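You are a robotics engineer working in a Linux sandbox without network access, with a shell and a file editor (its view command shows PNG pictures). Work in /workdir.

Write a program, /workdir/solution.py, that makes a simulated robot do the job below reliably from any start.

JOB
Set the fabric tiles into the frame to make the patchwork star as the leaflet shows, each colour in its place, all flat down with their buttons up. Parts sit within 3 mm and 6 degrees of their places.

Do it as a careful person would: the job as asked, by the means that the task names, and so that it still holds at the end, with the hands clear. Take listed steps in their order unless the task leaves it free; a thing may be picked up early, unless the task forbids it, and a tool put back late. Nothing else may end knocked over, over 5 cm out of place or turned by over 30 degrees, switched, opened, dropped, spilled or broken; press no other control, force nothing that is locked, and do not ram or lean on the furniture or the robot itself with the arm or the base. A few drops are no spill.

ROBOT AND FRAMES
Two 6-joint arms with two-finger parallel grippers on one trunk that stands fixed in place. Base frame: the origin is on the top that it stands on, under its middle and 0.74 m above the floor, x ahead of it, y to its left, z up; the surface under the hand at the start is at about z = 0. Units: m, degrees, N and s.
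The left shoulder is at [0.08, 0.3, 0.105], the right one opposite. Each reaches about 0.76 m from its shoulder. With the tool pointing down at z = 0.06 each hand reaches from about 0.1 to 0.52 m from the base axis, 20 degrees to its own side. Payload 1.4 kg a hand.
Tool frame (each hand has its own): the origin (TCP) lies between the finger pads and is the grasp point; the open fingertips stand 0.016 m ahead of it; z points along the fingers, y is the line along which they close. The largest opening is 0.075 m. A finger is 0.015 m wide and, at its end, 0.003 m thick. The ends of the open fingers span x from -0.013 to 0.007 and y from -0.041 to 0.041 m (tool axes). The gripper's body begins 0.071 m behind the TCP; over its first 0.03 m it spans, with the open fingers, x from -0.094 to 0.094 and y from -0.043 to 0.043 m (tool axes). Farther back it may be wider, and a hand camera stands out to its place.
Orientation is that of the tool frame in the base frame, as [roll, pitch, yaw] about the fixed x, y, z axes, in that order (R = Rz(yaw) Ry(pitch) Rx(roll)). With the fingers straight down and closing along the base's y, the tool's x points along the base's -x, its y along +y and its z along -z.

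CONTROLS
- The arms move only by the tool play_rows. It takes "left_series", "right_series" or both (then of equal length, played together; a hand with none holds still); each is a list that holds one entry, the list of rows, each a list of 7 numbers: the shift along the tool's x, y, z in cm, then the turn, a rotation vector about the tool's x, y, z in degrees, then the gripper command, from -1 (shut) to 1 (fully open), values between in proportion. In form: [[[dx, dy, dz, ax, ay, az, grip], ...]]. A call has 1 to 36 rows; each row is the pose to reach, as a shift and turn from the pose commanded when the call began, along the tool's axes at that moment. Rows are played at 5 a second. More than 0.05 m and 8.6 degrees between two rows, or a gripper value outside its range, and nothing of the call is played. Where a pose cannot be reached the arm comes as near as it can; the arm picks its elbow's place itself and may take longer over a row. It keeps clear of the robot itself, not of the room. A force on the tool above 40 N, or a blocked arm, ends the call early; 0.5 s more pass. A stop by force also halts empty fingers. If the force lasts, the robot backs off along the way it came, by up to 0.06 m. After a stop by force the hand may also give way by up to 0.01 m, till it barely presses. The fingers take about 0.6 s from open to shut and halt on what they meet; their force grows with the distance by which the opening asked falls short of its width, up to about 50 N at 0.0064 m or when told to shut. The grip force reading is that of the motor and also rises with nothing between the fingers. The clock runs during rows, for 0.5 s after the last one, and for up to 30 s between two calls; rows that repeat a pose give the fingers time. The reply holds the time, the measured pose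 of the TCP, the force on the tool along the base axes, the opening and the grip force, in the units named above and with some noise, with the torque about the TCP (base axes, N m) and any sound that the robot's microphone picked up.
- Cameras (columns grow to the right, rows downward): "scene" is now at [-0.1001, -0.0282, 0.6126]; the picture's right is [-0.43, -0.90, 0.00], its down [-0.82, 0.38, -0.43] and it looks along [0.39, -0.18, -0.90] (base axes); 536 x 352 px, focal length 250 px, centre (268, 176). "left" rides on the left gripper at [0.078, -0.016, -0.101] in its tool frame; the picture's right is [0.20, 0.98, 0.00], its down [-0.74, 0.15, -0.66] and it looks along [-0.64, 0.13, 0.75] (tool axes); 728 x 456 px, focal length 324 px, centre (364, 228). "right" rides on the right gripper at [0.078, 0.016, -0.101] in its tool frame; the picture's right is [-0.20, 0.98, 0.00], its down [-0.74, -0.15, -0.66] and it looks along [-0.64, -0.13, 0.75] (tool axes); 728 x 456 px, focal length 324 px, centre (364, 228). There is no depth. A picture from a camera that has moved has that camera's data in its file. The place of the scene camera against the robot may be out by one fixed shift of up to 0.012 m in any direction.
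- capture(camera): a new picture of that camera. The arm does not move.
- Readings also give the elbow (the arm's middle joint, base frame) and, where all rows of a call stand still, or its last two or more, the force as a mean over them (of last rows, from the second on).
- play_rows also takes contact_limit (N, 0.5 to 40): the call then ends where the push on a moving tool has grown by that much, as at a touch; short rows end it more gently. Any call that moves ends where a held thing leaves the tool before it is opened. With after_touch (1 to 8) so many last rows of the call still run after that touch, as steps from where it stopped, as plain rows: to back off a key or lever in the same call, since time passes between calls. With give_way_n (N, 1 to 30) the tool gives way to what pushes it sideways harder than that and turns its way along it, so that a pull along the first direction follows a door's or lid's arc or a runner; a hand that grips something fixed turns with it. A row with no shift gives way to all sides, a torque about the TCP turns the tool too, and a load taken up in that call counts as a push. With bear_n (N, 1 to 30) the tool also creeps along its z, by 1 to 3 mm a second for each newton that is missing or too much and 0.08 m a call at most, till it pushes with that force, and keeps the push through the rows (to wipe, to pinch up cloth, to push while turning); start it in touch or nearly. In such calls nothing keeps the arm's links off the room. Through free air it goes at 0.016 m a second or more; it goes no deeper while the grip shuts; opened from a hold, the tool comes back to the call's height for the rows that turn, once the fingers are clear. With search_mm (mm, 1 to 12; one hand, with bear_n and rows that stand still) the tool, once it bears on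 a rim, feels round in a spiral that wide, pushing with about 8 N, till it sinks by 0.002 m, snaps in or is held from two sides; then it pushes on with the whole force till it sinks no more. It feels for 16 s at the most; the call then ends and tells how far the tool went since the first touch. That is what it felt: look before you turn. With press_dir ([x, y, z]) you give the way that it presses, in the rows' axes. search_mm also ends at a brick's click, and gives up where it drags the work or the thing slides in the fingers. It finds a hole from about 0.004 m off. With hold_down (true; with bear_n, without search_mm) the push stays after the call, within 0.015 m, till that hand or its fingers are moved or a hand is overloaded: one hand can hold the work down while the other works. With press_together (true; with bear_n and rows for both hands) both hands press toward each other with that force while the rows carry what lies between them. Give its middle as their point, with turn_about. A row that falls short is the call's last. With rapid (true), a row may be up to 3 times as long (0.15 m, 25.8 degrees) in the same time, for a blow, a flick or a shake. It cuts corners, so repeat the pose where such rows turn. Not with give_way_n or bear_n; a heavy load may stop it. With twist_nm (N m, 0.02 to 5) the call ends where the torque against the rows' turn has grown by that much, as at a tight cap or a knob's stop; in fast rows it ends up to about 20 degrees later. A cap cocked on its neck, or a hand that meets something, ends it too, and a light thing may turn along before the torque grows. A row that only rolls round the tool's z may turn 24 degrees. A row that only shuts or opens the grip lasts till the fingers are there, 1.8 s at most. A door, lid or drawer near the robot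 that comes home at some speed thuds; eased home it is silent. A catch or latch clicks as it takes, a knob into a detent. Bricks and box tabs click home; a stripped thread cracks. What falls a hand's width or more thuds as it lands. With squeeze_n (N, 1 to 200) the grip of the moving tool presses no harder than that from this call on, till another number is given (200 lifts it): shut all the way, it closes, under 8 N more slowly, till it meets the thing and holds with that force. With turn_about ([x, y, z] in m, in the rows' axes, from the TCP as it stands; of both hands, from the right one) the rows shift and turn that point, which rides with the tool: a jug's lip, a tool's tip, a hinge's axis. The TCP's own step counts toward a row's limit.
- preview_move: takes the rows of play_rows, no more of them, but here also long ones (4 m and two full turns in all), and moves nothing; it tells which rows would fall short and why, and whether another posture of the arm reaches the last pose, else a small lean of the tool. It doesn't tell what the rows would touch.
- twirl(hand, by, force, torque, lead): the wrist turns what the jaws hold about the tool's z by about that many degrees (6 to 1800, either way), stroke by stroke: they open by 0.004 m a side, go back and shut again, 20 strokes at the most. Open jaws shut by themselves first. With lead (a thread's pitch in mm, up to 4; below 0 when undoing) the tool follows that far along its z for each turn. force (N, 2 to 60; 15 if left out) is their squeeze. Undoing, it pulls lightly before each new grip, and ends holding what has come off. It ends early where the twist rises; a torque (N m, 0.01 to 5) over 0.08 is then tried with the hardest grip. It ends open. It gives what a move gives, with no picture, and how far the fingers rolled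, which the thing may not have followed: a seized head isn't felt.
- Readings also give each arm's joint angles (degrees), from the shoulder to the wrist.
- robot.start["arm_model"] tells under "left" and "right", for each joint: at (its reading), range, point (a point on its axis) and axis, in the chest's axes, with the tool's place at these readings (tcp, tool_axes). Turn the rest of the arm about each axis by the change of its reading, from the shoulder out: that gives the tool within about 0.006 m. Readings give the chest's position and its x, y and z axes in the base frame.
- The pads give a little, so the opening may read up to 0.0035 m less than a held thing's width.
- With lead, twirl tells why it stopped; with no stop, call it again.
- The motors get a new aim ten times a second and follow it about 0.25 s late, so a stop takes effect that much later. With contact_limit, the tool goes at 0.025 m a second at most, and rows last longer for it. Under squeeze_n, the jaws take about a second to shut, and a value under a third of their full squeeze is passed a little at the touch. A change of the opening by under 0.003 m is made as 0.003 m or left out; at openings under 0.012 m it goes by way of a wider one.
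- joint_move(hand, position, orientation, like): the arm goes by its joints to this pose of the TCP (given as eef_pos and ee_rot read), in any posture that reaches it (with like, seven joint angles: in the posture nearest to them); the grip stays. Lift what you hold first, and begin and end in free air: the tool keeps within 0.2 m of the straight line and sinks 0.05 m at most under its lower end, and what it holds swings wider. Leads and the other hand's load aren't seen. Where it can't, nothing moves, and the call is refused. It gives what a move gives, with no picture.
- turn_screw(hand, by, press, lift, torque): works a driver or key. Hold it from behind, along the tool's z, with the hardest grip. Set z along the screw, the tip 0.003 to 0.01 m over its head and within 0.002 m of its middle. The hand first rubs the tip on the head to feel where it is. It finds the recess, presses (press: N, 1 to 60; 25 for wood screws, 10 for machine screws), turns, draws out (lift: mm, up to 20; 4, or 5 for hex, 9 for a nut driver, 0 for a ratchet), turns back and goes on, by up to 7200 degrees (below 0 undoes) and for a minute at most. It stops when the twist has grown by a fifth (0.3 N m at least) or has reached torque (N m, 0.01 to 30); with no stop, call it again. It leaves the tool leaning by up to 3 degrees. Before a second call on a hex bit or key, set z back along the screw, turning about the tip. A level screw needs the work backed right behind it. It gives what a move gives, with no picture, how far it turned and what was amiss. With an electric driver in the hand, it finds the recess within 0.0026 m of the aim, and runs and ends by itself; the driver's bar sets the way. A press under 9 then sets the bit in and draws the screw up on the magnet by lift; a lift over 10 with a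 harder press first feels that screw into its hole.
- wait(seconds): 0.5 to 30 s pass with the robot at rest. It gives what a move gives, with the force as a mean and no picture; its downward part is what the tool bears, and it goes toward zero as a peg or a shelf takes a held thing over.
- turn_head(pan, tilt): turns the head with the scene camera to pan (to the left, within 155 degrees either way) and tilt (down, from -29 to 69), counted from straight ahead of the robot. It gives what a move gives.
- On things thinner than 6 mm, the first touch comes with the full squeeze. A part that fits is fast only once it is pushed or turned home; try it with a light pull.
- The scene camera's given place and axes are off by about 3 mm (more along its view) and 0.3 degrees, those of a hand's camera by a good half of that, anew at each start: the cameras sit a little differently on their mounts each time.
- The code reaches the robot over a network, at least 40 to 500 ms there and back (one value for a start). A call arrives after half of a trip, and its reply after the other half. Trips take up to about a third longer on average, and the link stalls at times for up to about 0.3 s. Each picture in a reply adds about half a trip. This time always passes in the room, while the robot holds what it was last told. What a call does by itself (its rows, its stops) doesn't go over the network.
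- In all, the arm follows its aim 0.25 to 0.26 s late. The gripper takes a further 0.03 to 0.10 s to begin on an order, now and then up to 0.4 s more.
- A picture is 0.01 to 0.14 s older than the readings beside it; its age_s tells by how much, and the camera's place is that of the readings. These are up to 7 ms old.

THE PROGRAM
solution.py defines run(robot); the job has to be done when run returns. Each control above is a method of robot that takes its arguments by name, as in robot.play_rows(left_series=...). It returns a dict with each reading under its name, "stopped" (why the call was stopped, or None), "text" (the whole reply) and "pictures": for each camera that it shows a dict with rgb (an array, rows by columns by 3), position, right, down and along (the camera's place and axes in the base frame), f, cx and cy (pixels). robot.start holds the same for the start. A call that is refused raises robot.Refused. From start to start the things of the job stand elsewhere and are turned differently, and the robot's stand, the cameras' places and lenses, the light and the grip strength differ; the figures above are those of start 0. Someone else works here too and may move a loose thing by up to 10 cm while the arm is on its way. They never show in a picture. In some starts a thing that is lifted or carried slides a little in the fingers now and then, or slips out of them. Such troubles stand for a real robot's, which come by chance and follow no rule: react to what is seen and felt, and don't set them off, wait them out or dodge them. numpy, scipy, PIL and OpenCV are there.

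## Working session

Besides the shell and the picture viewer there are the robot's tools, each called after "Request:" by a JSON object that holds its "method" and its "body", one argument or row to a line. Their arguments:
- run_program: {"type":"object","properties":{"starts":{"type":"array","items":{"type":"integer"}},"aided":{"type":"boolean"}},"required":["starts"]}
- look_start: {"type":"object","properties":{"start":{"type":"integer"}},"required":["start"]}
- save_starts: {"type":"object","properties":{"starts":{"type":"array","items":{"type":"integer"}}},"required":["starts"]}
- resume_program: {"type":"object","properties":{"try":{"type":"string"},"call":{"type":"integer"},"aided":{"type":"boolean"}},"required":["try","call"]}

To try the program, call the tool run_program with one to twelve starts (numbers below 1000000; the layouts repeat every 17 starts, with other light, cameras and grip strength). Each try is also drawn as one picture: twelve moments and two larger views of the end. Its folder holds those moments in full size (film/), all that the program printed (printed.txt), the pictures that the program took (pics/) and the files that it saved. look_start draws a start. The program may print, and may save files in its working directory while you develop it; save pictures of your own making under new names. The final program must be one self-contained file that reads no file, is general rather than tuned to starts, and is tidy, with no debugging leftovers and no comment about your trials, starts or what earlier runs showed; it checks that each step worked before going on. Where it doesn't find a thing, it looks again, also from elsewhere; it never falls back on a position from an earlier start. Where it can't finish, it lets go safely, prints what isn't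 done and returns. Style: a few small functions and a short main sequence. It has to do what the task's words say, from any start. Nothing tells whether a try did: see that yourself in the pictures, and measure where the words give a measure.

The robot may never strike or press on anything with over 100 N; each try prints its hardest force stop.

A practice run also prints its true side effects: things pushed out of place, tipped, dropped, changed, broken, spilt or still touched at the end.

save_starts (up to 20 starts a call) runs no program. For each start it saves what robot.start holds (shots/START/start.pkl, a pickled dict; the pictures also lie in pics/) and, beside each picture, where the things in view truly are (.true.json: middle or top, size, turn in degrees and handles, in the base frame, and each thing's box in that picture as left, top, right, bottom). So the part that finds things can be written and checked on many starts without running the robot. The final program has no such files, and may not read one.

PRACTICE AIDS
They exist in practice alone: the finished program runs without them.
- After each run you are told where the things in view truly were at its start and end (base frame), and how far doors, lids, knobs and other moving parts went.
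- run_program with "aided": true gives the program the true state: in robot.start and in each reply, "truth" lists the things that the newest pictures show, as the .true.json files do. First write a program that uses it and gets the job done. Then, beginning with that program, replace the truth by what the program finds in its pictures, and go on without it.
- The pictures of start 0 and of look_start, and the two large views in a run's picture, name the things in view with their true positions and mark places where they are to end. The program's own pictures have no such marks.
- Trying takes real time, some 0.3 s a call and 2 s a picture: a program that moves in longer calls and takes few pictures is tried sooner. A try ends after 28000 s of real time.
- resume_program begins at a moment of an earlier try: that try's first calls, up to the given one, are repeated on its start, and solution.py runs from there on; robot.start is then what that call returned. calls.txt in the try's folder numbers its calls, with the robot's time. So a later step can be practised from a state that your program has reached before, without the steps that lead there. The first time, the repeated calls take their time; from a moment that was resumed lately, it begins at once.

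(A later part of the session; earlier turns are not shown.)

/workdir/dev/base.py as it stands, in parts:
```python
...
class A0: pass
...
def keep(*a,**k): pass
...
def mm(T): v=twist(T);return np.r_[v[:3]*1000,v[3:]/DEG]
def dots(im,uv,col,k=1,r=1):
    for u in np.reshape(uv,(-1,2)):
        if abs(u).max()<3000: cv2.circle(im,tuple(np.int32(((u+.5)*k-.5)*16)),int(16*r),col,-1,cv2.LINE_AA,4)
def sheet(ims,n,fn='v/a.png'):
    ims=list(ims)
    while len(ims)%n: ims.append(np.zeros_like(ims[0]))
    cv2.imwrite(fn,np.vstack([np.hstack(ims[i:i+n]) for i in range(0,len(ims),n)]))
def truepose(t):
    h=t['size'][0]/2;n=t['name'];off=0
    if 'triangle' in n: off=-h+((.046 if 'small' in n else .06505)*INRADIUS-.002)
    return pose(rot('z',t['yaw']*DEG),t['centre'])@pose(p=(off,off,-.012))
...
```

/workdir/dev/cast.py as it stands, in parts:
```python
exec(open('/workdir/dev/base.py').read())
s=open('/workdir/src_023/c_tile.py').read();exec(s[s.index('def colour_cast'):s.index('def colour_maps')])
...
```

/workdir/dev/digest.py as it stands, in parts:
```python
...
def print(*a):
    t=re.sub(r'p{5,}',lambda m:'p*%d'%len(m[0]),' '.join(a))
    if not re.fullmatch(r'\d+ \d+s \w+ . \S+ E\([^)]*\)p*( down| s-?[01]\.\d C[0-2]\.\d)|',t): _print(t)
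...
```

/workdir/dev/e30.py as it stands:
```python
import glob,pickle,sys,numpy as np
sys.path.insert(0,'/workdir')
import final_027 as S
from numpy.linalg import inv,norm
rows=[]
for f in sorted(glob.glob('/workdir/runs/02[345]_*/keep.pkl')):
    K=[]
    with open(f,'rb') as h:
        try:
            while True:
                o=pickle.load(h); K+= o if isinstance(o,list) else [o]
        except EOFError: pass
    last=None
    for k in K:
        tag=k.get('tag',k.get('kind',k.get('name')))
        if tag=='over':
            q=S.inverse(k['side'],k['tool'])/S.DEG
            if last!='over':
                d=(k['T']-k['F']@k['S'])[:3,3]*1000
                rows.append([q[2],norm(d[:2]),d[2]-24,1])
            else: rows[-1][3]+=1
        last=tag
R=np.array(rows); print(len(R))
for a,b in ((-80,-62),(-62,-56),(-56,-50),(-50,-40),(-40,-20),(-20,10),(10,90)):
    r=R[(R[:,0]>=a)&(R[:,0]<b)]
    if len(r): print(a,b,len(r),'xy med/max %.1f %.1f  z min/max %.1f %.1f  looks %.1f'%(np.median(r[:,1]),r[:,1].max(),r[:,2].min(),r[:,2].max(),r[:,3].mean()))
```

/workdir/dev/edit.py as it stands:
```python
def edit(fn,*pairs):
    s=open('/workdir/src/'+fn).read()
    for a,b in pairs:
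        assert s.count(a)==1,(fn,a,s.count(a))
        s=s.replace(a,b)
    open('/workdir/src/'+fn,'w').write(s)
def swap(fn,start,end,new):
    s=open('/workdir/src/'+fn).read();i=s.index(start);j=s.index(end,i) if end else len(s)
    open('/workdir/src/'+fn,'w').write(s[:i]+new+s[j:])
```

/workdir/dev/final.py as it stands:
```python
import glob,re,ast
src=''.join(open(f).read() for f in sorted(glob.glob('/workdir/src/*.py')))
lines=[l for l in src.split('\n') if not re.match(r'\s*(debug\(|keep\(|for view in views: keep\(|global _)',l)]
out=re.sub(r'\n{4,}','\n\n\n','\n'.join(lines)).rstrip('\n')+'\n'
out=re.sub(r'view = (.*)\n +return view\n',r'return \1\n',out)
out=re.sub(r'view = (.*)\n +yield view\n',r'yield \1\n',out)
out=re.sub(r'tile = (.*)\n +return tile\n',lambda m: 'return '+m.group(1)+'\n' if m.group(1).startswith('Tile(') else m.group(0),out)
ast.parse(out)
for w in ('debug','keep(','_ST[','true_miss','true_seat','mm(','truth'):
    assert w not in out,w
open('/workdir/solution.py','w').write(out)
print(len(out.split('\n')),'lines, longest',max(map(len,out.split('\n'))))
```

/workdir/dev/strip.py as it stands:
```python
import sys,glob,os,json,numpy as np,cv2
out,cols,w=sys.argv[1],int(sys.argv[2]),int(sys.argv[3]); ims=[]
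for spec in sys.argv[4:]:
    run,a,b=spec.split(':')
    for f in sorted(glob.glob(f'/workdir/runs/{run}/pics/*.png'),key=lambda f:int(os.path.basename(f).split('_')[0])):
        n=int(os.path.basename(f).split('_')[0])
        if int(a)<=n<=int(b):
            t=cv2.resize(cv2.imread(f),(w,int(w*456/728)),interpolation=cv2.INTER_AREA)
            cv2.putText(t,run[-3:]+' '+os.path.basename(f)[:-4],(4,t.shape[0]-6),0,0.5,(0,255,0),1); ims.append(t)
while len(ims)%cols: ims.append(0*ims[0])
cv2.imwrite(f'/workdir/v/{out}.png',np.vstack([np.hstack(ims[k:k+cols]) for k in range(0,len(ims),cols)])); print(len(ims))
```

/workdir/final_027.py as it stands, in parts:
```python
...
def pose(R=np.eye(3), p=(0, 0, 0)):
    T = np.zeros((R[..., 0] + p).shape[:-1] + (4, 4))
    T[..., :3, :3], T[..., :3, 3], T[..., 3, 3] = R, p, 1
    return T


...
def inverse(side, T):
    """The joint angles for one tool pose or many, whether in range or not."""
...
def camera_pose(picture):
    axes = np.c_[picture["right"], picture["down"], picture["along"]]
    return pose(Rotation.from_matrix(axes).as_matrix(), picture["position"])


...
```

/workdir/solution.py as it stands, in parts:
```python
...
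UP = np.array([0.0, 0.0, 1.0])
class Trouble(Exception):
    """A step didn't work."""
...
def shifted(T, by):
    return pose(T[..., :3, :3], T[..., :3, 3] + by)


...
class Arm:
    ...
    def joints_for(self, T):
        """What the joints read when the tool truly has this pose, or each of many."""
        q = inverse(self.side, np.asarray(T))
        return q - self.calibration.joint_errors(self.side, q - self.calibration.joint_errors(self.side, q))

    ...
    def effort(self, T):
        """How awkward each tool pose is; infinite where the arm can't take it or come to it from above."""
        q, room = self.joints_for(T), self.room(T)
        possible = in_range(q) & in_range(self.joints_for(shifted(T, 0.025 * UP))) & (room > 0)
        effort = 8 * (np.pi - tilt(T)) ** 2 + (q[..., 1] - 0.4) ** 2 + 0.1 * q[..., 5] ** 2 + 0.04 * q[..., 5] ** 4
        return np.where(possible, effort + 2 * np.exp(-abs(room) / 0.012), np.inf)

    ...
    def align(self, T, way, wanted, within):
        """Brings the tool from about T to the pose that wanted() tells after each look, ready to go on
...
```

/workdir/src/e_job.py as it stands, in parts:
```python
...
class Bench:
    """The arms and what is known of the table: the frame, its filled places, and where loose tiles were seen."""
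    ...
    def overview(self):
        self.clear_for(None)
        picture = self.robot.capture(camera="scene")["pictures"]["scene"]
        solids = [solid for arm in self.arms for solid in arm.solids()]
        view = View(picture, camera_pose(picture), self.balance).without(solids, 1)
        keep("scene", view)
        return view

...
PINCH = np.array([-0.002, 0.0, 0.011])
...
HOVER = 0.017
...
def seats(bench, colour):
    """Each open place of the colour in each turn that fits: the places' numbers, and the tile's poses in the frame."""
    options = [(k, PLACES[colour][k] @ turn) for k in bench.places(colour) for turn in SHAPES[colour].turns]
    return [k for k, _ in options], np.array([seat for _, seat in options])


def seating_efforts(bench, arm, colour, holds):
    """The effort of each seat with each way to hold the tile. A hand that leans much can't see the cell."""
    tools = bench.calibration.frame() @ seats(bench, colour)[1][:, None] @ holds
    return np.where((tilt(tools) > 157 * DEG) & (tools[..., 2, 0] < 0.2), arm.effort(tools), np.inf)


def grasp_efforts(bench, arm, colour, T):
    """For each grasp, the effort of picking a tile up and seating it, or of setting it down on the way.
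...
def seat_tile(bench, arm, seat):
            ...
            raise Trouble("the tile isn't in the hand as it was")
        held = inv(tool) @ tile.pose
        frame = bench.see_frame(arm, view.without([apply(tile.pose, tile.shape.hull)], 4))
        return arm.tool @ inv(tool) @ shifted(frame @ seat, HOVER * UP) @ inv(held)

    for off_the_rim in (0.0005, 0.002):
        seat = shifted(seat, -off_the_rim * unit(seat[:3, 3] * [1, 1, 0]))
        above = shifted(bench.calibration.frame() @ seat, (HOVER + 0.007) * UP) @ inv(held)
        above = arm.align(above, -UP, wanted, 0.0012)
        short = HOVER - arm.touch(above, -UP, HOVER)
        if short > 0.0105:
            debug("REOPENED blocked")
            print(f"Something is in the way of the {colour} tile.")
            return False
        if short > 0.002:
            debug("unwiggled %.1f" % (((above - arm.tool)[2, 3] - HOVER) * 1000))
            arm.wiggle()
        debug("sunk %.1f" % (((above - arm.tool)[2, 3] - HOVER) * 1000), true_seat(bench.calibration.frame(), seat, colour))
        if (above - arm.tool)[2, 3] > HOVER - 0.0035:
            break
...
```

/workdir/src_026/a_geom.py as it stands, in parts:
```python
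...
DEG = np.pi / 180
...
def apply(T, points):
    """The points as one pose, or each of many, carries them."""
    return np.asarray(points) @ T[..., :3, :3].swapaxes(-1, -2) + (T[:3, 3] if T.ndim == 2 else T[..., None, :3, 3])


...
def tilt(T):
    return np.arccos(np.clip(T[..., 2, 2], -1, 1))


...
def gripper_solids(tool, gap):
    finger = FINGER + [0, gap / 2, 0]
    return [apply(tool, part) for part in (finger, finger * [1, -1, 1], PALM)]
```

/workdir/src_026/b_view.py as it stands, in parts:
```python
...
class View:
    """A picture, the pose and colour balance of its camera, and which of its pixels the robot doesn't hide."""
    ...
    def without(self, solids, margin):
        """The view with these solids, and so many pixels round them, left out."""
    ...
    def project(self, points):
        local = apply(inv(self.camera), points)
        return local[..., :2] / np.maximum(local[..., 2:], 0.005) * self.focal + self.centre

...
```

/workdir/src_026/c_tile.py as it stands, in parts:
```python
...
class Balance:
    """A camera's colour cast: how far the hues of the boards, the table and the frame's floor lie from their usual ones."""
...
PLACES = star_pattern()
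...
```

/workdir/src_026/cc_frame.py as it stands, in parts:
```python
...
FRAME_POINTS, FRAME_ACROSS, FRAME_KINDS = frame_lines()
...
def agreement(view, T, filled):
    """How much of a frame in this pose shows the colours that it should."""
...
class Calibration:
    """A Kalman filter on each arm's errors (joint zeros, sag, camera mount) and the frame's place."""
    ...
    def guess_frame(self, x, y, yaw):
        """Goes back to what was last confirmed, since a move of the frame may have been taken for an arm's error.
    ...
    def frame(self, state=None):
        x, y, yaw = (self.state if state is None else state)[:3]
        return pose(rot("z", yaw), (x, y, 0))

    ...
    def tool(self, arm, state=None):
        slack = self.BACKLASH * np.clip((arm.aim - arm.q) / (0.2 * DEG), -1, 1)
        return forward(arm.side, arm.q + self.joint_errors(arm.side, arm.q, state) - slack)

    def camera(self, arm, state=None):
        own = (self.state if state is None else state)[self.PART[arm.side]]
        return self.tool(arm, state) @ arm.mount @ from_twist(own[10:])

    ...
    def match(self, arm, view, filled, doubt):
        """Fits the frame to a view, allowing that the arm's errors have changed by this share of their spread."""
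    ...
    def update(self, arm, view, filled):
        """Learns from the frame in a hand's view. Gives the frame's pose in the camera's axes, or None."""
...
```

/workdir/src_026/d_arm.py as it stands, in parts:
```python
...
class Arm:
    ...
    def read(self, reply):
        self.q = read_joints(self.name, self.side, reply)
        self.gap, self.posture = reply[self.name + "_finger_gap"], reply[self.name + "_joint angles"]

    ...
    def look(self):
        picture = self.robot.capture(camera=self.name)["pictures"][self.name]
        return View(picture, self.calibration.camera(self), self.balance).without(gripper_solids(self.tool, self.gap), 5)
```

View /workdir/v/s349b.png

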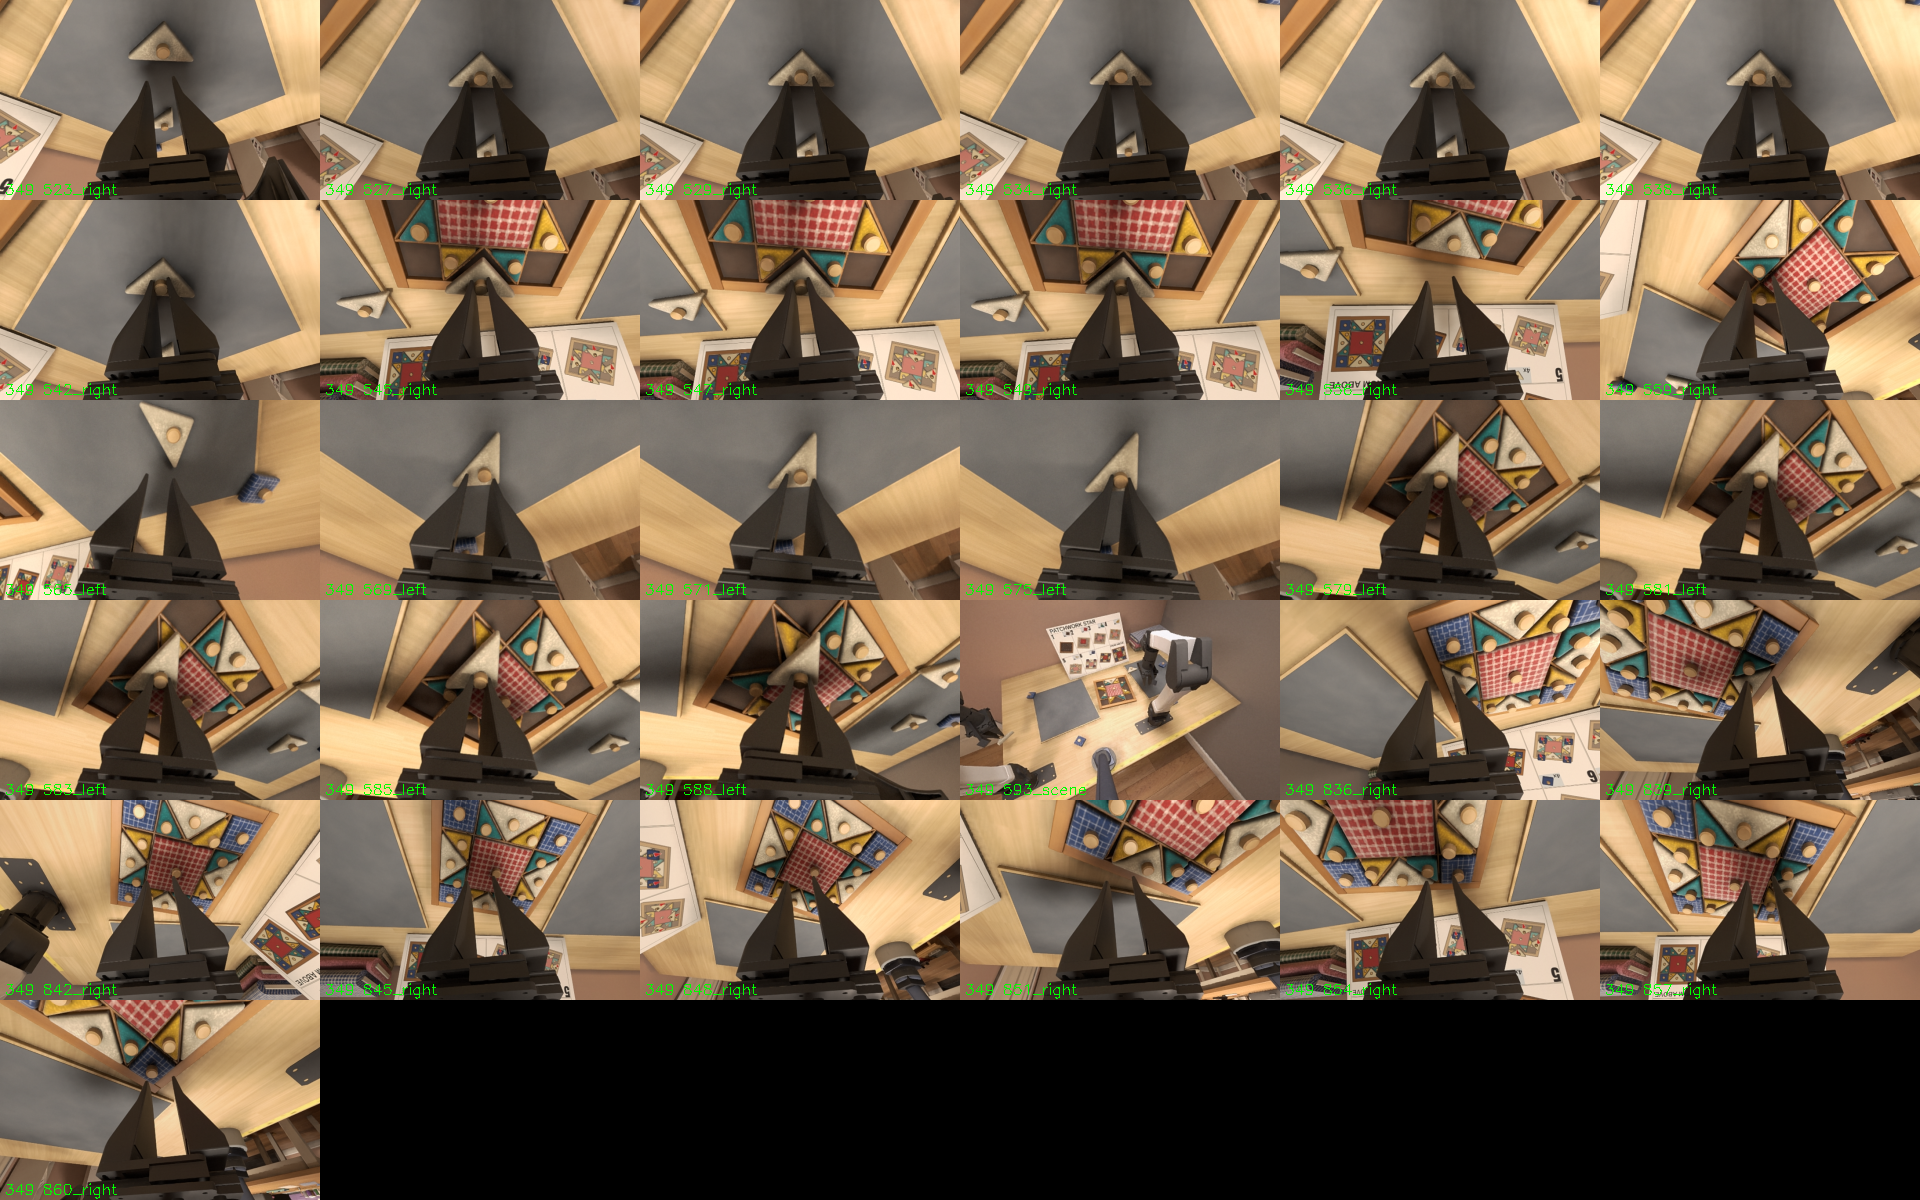

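```bash
cd /workdir && python3 dev/strip.py s349c 5 380 027_start349:864:905; cat >> dev/e30.py <<'E'
print('final misses')
rows=[]
for f in sorted(glob.glob('/workdir/runs/02[345]_*/keep.pkl')):
    K=pickle.load(open(f,'rb')); n=0
    for a,b in zip(K,K[1:]):
        if a['tag']=='over':
            n+=1
            if b['tag']!='over':
                d=(a['T']-a['F']@a['S'])[:3,3]*1000
                rows.append([S.inverse(a['side'],a['tool'])[2]/S.DEG,norm(d[:2]),n]); n=0
R=np.array(rows); np.set_printoptions(precision=1,suppress=True); print(R[R[:,2]>=5].T)
E
python3 dev/e30.py | tail -8; python3 - <<'E'
import sys,json,numpy as np
sys.path.insert(0,'/workdir')
import final_027 as S
from numpy.linalg import inv
def M(side): return S.pose(S.Rotation.from_matrix(np.c_[[0.2*side,0.98,0],[-0.74,0.15*side,-0.66],[-0.64,0.13*side,0.75]]).as_matrix(),[0.078,-0.016*side,-0.101])
for run,names in (('349',['579_left','581_left','583_left','585_left','588_left']),('347',['052_right','054_right','057_right','059_right','061_right'])):
  for n in names:
    side=1 if 'left' in n else -1
    j=json.load(open(f'/workdir/runs/027_start{run}/pics/{n}.json')); T=S.camera_pose(j)@inv(M(side))
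    print(run,n,(S.inverse(side,T)/S.DEG).round(1),T[:3,3].round(4))
E
```

```text
15
10 90 173 xy med/max 1.1 3.7  z min/max -5.6 1.9  looks 2.3
final misses
[[ 26.5   4.8   5.2 -34.9 -50.9  35.2 -52.7   0.3  15.3   0.9  15.6   2.4
  -43.4 -20.5 -52.4 -23.2 -60.3 -33.4 -38.3  23.2  33.2]
 [  1.8   0.8   0.8   0.6   1.7   1.    1.3   1.6   1.    1.1   2.5   2.6
    0.5   1.1   1.1   0.5   2.2   0.9   0.6   1.    1.1]
 [  5.    5.    5.    7.    5.    5.    5.   10.   10.   10.   10.   10.
    5.    5.    8.    7.    8.    5.    5.    5.    5. ]]
349 579_left [-65.4  59.  -60.2 -10.4   4.1 -96. ] [ 0.3361 -0.1695  0.0749]
349 581_left [-65.3  57.9 -58.1 -10.2   3.8 -94.5] [ 0.3329 -0.1628  0.0733]
349 583_left [-64.9  58.8 -60.1 -10.2   3.4 -93.7] [ 0.3372 -0.166   0.0752]
349 585_left [-65.3  60.  -61.5 -10.5   4.1 -93.9] [ 0.3375 -0.1712  0.0723]
349 588_left [-61.6  62.  -66.8 -11.7  -5.2 -98.2] [ 0.3549 -0.1852  0.0771]
347 052_right [ 50.9  60.1 -58.8  -9.   -4.1 -48.5] [0.3581 0.1003 0.0468]
347 054_right [ 50.3  61.4 -64.2  -8.1  -4.4 -48.3] [0.3707 0.1056 0.0596]
347 057_right [ 50.1  64.8 -72.   -7.2  -4.9 -48.2] [0.3834 0.1154 0.0652]
347 059_right [ 49.8  64.6 -66.2  -7.7  -4.6 -48. ] [0.3755 0.1034 0.041 ]
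347 061_right [ 49.9  66.6 -69.1  -7.3  -4.9 -48. ] [0.3786 0.107  0.0364]
```

View /workdir/v/s349c.png

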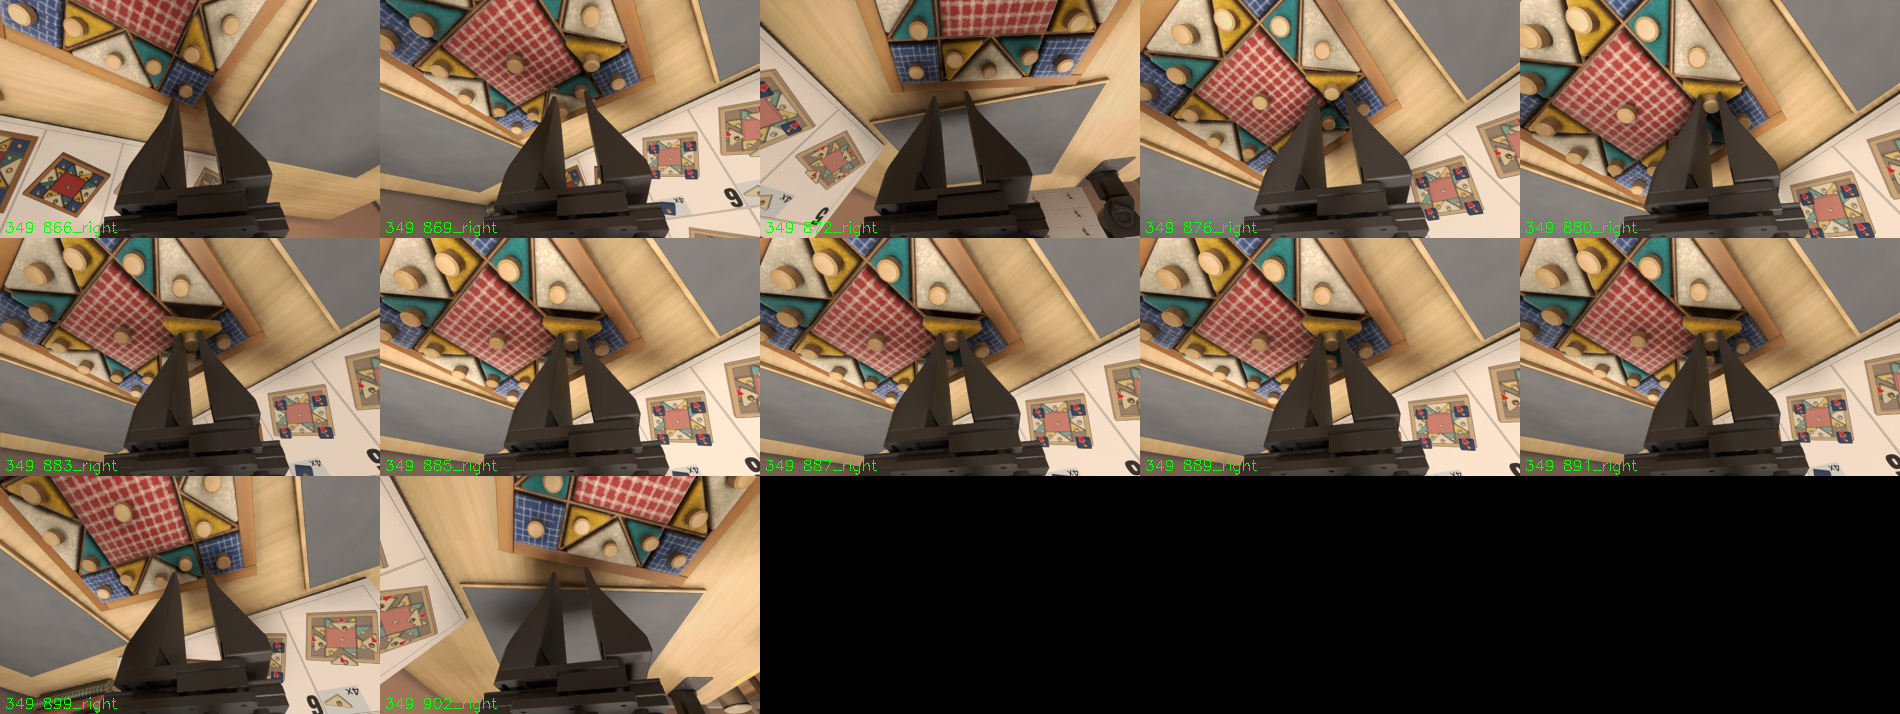

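```bash
cd /workdir && cat > dev/e31.py <<'E'
import json,os
exec(open('/workdir/dev/base.py').read())
def pic(run,n):
    j=json.load(open(f'/workdir/runs/{run}/pics/{n}.json')); j['rgb']=cv2.imread(f'/workdir/runs/{run}/pics/{n}.png')[...,::-1].copy(); return j
class R: pass
robot=R()
robot.start={'left_eef_pos':[0.2448,0.3508,0.0914],'left_ee_rot':[-179.9,-0.2,-161.8],'left_joint angles':[-16.0,-7.3,0.0,119.1,68.4,89.9,2.2],'left_finger_gap':.023,
 'right_eef_pos':[0.4202,0.0537,0.0611],'right_ee_rot':[-178.1,12.5,-116.7],'right_joint angles':[45.3,62.1,0.0,24.0,81.4,88.0,-17.6],'right_finger_gap':.023,
 'pictures':{'left':pic('028_start347','176_left'),'right':pic('028_start347','175_right')}}
b=Bench(robot); cal=b.calibration; cal.guess_frame(0.369,0.084,4*DEG); ims=[]
for n in '012_left 015_left 019_left 023_left 026_left 033_right 036_right 040_right 043_right 047_right 052_right 054_right 057_right 059_right 061_right 067_right'.split():
    p=pic('027_start347',n); arm=b.arms['right' in n]
    arm.q=arm.aim=inverse(arm.side,camera_pose(p)@inv(arm.mount))
    robot.capture=lambda camera:{'pictures':{camera:p}}
    v=arm.look(); F=cal.frame()
    m=[cal.match(arm,v,set(),d) for d in (0,.25)]
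    seen=cal.update(arm,v,set())
    print(n,'share %.2f %.2f agree %.2f %.2f'%(m[0][0],m[1][0],agreement(v,m[0][1],set()),agreement(v,m[1][1],set())),None if seen is None else mm(inv(F)@v.camera@seen).round(1),(cal.state[cal.PART[arm.side]][:6]/DEG).round(1))
    if 'right' in n:
        im=p['rgb'][...,::-1].copy(); dots(im,v.project(apply(F,FRAME_POINTS)),(255,0,255))
        if seen is not None: dots(im,v.project(apply(v.camera@seen,FRAME_POINTS)),(0,255,0),r=1.3)
        cv2.putText(im,n,(130,330),0,.7,(0,255,255),2); ims.append(im[:340,120:600])
sheet(ims,4)
E
python3 dev/e31.py
```

```text
012_left share 0.90 0.86 agree 0.70 0.70 [-4.3  3.1  1.2  0.6  0.6  2.1] [-0.2  0.3  0.  -1.1 -0.2 -1. ]
015_left share 0.93 0.89 agree 0.68 0.68 [ 3.4  3.4 -1.2  0.1 -0.3 -0. ] [-0.6 -0.7  1.  -1.  -0.2  0.5]
019_left share 0.91 0.87 agree 0.55 0.55 [-0.1  1.  -1.  -0.8  0.5 -0.2] [-0.1 -0.4  0.5 -0.7 -0.1 -1.6]
023_left share 0.96 0.92 agree 0.71 0.71 [-0.8 -0.9  0.8 -0.1  0.1 -0.2] [-0.  -0.4  0.6 -0.8 -0.1 -1.7]
026_left share 0.96 0.93 agree 0.76 0.76 [ 0.8  1.  -0.3  0.1  0.1  0. ] [-0.1 -0.5  0.7 -0.7 -0.1 -1.6]
033_right share 0.93 0.90 agree 0.63 0.63 [ 2.1 19.1  9.6  2.9 -3.3 -2.4] [-2.1  0.3  0.1  3.9  0.7  2.9]
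036_right share 0.93 0.89 agree 0.71 0.71 [1.2 3.5 0.  0.1 0.2 0.2] [-1.9  0.6 -0.5  4.4  0.6  2.9]
040_right share 0.95 0.91 agree 0.59 0.59 [ 1.  -0.6  2.5 -0.2 -0.3 -0.3] [-1.8  0.1  0.4  4.1  0.7  2.5]
043_right share 0.96 0.92 agree 0.69 0.69 [-4.4 -2.7 -0.7  0.   0.3  0. ] [-1.8 -0.1  0.6  3.7  0.7  2.4]
047_right share 0.96 0.92 agree 0.64 0.64 [ 0.6  0.5  1.1  0.1 -0.1 -0.2] [-1.8 -0.   0.7  3.7  0.7  2.5]
052_right share 0.50 0.90 agree 0.63 0.72 [ 9.8  0.1  1.6  0.2 -0.6  0.2] [-1.1  0.3  0.8  4.3  0.9  1.9]
054_right share 0.95 0.91 agree 0.73 0.73 [ 3.9 -0.6  0.  -0.2  0.2 -0. ] [-0.8  0.7  0.3  4.5  1.   1.8]
057_right share 0.97 0.93 agree 0.71 0.71 [ 3.8 -2.3 -0.1 -0.5  0.4 -0. ] [-0.5  1.1 -0.1  4.6  1.   1.4]
059_right share 0.95 0.90 agree 0.71 0.71 [-0.4  0.4  0.8 -0.2  0.2  0.1] [-0.5  1.2 -0.2  4.5  1.   1.5]
061_right share 0.94 0.90 agree 0.71 0.71 [ 1.1 -0.4  0.1 -0.2  0.2 -0. ] [-0.5  1.4 -0.4  4.6  1.   1.5]
067_right share 0.93 0.89 agree 0.70 0.70 [-4.1  1.8 -0.9  0.2  0.1 -0.2] [-0.6  1.5 -0.8  4.7  0.9  1.2]
```

View /workdir/v/a.png

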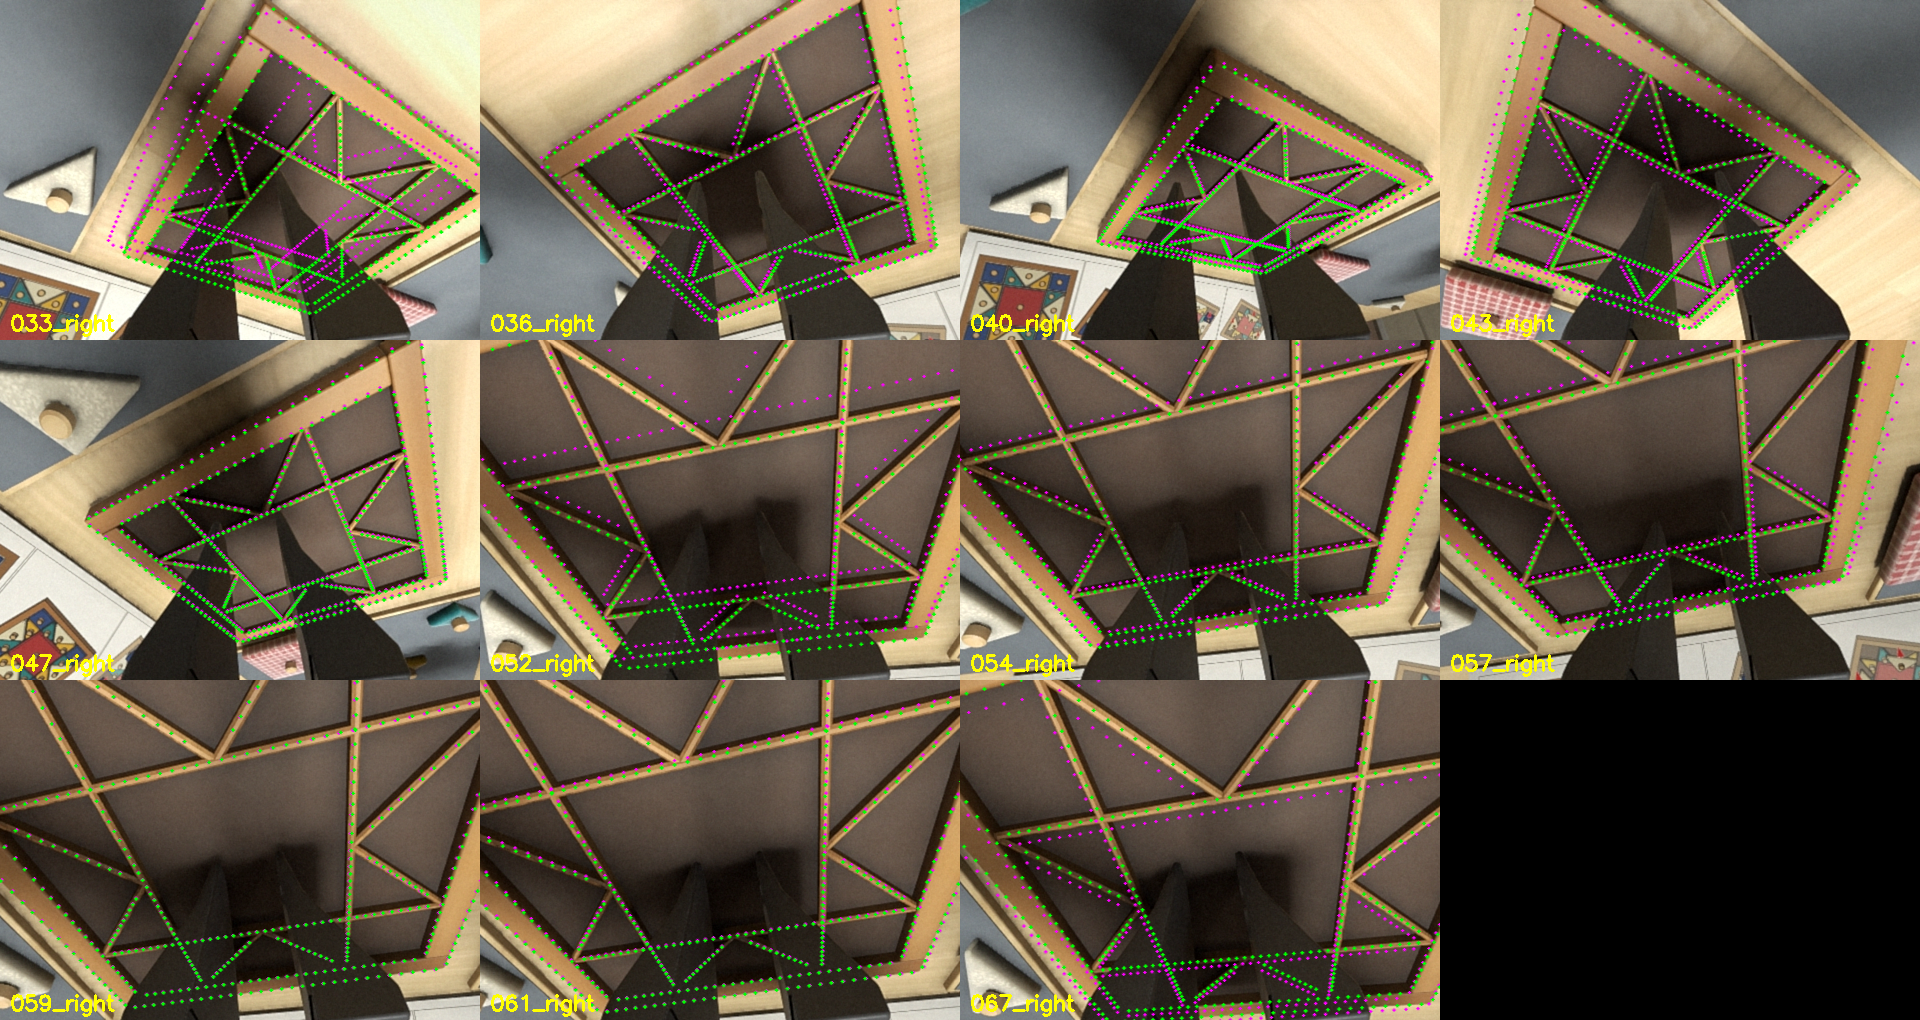

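```bash
cd /workdir && cat > dev/e32.py <<'E'
import json,os
from multiprocessing import Pool
exec(open('/workdir/dev/base.py').read())
FR={204:(0.371,-0.202,90),205:(0.339,0.15,-89),207:(0.323,0.1,82),209:(0.363,0.001,-3),212:(0.327,-0.225,-87),214:(0.27,0.104,91),215:(0.289,-0.203,-95),216:(0.271,-0.219,87),217:(0.355,-0.018,-6),218:(0.329,-0.2,-90),219:(0.322,-0.213,-89),220:(0.343,0.084,-89),
342:(0.296,-0.204,-93),344:(0.319,0.005,-85),346:(0.286,-0.219,-89),347:(0.369,0.084,4),357:(0.371,-0.202,90),365:(0.327,-0.225,-87),367:(0.27,0.104,91),369:(0.271,-0.219,87),377:(0.323,0.1,82),379:(0.363,0.001,-3),387:(0.355,-0.018,-6)}
def M(side): return pose(Rotation.from_matrix(np.c_[[0.2*side,0.98,0],[-0.74,0.15*side,-0.66],[-0.64,0.13*side,0.75]]).as_matrix(),[0.078,-0.016*side,-0.101])
def one(s):
    d=glob.glob(f'/workdir/runs/02[67]_start{s}')[0]
    fs=sorted(glob.glob(d+'/pics/*.png'),key=lambda f:int(os.path.basename(f).split('_')[0]))[4:]
    cal=Calibration(); x,y,a=FR[s]; cal.guess_frame(x,y,a*DEG); out=[]; bal={1:Balance(),-1:Balance()}; cnt={1:0,-1:0}
    for f in fs:
        if 'scene' in f: break
        p=json.load(open(f[:-4]+'.json')); p['rgb']=cv2.imread(f)[...,::-1].copy()
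        arm=A0(); arm.side=1 if 'left' in f else -1; arm.mount=M(arm.side); arm.q=arm.aim=inverse(arm.side,camera_pose(p)@inv(arm.mount))
        v=View(p,cal.camera(arm),bal[arm.side]).without(gripper_solids(cal.tool(arm),.023),5); F=cal.frame()
        seen=cal.update(arm,v,set()); cnt[arm.side]+=1
        if seen is not None and cnt[arm.side]>3: out.append([s,cnt[arm.side],*(arm.q/DEG),*((v.camera@seen-F)[:3,3]*1000)])
    return out
if __name__=='__main__':
    cv2.setNumThreads(1)
    R=np.array(sum(Pool(4).map(one,list(FR)),[])); e=norm(R[:,8:],axis=1)
    for a,b in ((-80,-62),(-62,-56),(-56,-50),(-50,-45),(-45,-40),(-40,-30),(-30,-20),(-20,10),(10,90)):
        k=(R[:,4]>=a)&(R[:,4]<b)
        if k.any(): print(a,b,k.sum(),'med %.1f max %.1f'%(np.median(e[k]),e[k].max()))
    np.set_printoptions(precision=1); print(R[e>4.5])
E
python3 dev/e32.py
```

```text
-80 -62 4 med 2.6 max 4.4
-62 -56 5 med 2.2 max 10.0
-56 -50 6 med 1.8 max 4.5
-50 -45 5 med 1.3 max 2.7
-45 -40 13 med 0.9 max 2.8
-40 -30 20 med 2.4 max 5.3
-30 -20 31 med 2.1 max 5.7
-20 10 75 med 1.2 max 5.6
10 90 59 med 0.9 max 2.8
[[214.    4.   59.8  32.4 -21.   -8.8   1.6  75.2  -5.   -1.6  -0.5]
 [346.    4.  -96.1  34.8 -26.3  -6.6  29.4  95.1   1.9  -5.1   1.5]
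 [347.    4.   50.6  39.3 -33.3 -10.8  -0.4  84.   -4.3  -2.9  -0.8]
 [347.    6.   50.9  60.1 -58.8  -9.   -4.1 -48.5   9.8   0.6   1.6]
 [347.   11.   50.4  60.3 -55.8  -9.9  -4.6 -47.8  -4.1   1.7  -0.9]
 [365.    4.  -91.   35.  -26.   -9.4  30.   94.9   2.4  -4.2   2.3]
 [367.    4.   59.8  31.9 -20.   -9.8   1.5  74.6  -5.4  -1.4  -0.6]]
```

```bash
cd /workdir && python3 - <<'E'
s=open('dev/e31.py').read()
s=s.replace("    print(n,'share","    if 0: print(n,'share").replace("    if 'right' in n:\n","""    if 'right' in n: print(n,'age',p['age_s'],end=' | ')
    if n in ('047_right','067_right'):
        arm.read({'right_eef_pos':[0.4232,0.0596,0.0719],'right_ee_rot':[-176.2,14.2,-115.0],'right_finger_gap':0.013,'right_joint angles':[46.0,62.4,0.0,21.1,81.9,89.0,-18.5]}); arm.aim=arm.q
        print('\\nbelieved pinch',apply(arm.tool,PINCH)*1000,'lean',180-tilt(arm.tool)/DEG,'frame',cal.state[:3]*[1000,1000,1/DEG],'seat',[(cal.frame()@P)[:2,3]*1000 for P in PLACES['teal']][3])
    if 0:
""").replace("sheet(ims,4)","print('true button',apply(truepose(dict(size=[.036],name='small triangle',yaw=-175,centre=[0.409,0.041,0.045])),[0,0,.019])*1000)")
exec(s)
E
```

```text
033_right age 0.111 | 036_right age 0.089 | 040_right age 0.092 | 043_right age 0.089 | 047_right age 0.114 | 
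believed pinch [421.44  37.62  54.56] lean 9.438116461952916 frame [361.4   76.75   2.65] seat [396.65  18.85]
052_right age 0.089 | 054_right age 0.108 | 057_right age 0.105 | 059_right age 0.108 | 061_right age 0.1 | 067_right age 0.085 | 
believed pinch [412.76  44.66  52.43] lean 8.923621037868202 frame [364.23  82.08   2.54] seat [399.35  24.11]
true button [414.93  48.07  52.  ]
```

```bash
cd /workdir && python3 - <<'E'
import sys; sys.path.insert(0,'dev')
from edit import edit
edit('e_job.py',
 ('''    """The effort of each seat with each way to hold the tile. A hand that leans much can't see the cell."""
    tools = bench.calibration.frame() @ seats(bench, colour)[1][:, None] @ holds
    return np.where((tilt(tools) > 157 * DEG) & (tools[..., 2, 0] < 0.2), arm.effort(tools), np.inf)
''','''    """The effort of each seat with each way to hold the tile.
    A hand that leans much can't see the cell, and an arm at full stretch isn't exact."""
    tools = bench.calibration.frame() @ seats(bench, colour)[1][:, None] @ holds
    stretch = np.minimum(arm.joints_for(shifted(tools, HOVER * UP))[..., 2] / (46 * DEG), 0) ** 12
    return np.where((tilt(tools) > 157 * DEG) & (tools[..., 2, 0] < 0.2), arm.effort(tools) + stretch, np.inf)
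'''),
 ('''        above = arm.align(above, -UP, wanted, 0.0012)
''','''        above = arm.align(above, -UP, wanted, 0.0012)
        if norm((above - arm.tool)[:2, 3]) > 0.0045:
            raise Trouble("the tile doesn't line up with its cell")
'''))
E
python3 dev/final.py && cp solution.py final_030.py && cp -r src src_030 && cat > dev/e33.py <<'E'
import sys,pickle,glob,numpy as np
sys.path.insert(0,'/workdir')
import solution as S
class R: pass
r=R(); r.start=pickle.load(open(sorted(glob.glob('/workdir/shots/*/start.pkl'))[0],'rb'))
b=S.Bench(r)
for x,y,a in ((0.37,0,0),(0.37,0,40),(0.41,0,0),(0.41,0.05,10),(0.41,-0.2,0),(0.25,0,0),(0.25,-0.22,0)):
    b.calibration.guesses=[]; b.calibration.guess_frame(x,y,a*S.DEG); worst={}
    for c in S.PLACES:
        ks=np.array(S.seats(b,c)[0]); e=np.min([S.seating_efforts(b,arm,c,S.GRASPS).min(1) for arm in b.arms],0)
        worst[c]=round(float(max(e[ks==k].min() for k in set(ks))),2)
    print(x,y,a,worst)
E
python3 dev/e33.py; python3 -c "
for s in [511,517,519,521,524,525,526,532,534,536,548,554]: print(s,s%17,end='; ')"
```

```text
1517 lines, longest 127
0.37 0 0 {'red': 0.19, 'teal': 0.39, 'yellow': 0.39, 'cream': 0.77, 'blue': 0.29}
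0.37 0 40 {'red': 0.19, 'teal': 0.45, 'yellow': 0.68, 'cream': 0.3, 'blue': 1.15}
0.41 0 0 {'red': 0.42, 'teal': 0.82, 'yellow': 0.82, 'cream': 1.5, 'blue': 0.73}
0.41 0.05 10 {'red': 0.19, 'teal': 0.89, 'yellow': 1.05, 'cream': 0.78, 'blue': 1.7}
0.41 -0.2 0 {'red': 0.04, 'teal': 0.25, 'yellow': 0.2, 'cream': 0.37, 'blue': 0.43}
0.25 0 0 {'red': 0.03, 'teal': 0.04, 'yellow': 0.04, 'cream': 0.1, 'blue': 0.06}
0.25 -0.22 0 {'red': 0.2, 'teal': 0.6, 'yellow': 0.45, 'cream': 0.58, 'blue': 0.79}
511 1; 517 7; 519 9; 521 11; 524 14; 525 15; 526 16; 532 5; 534 7; 536 9; 548 4; 554 10; 
```

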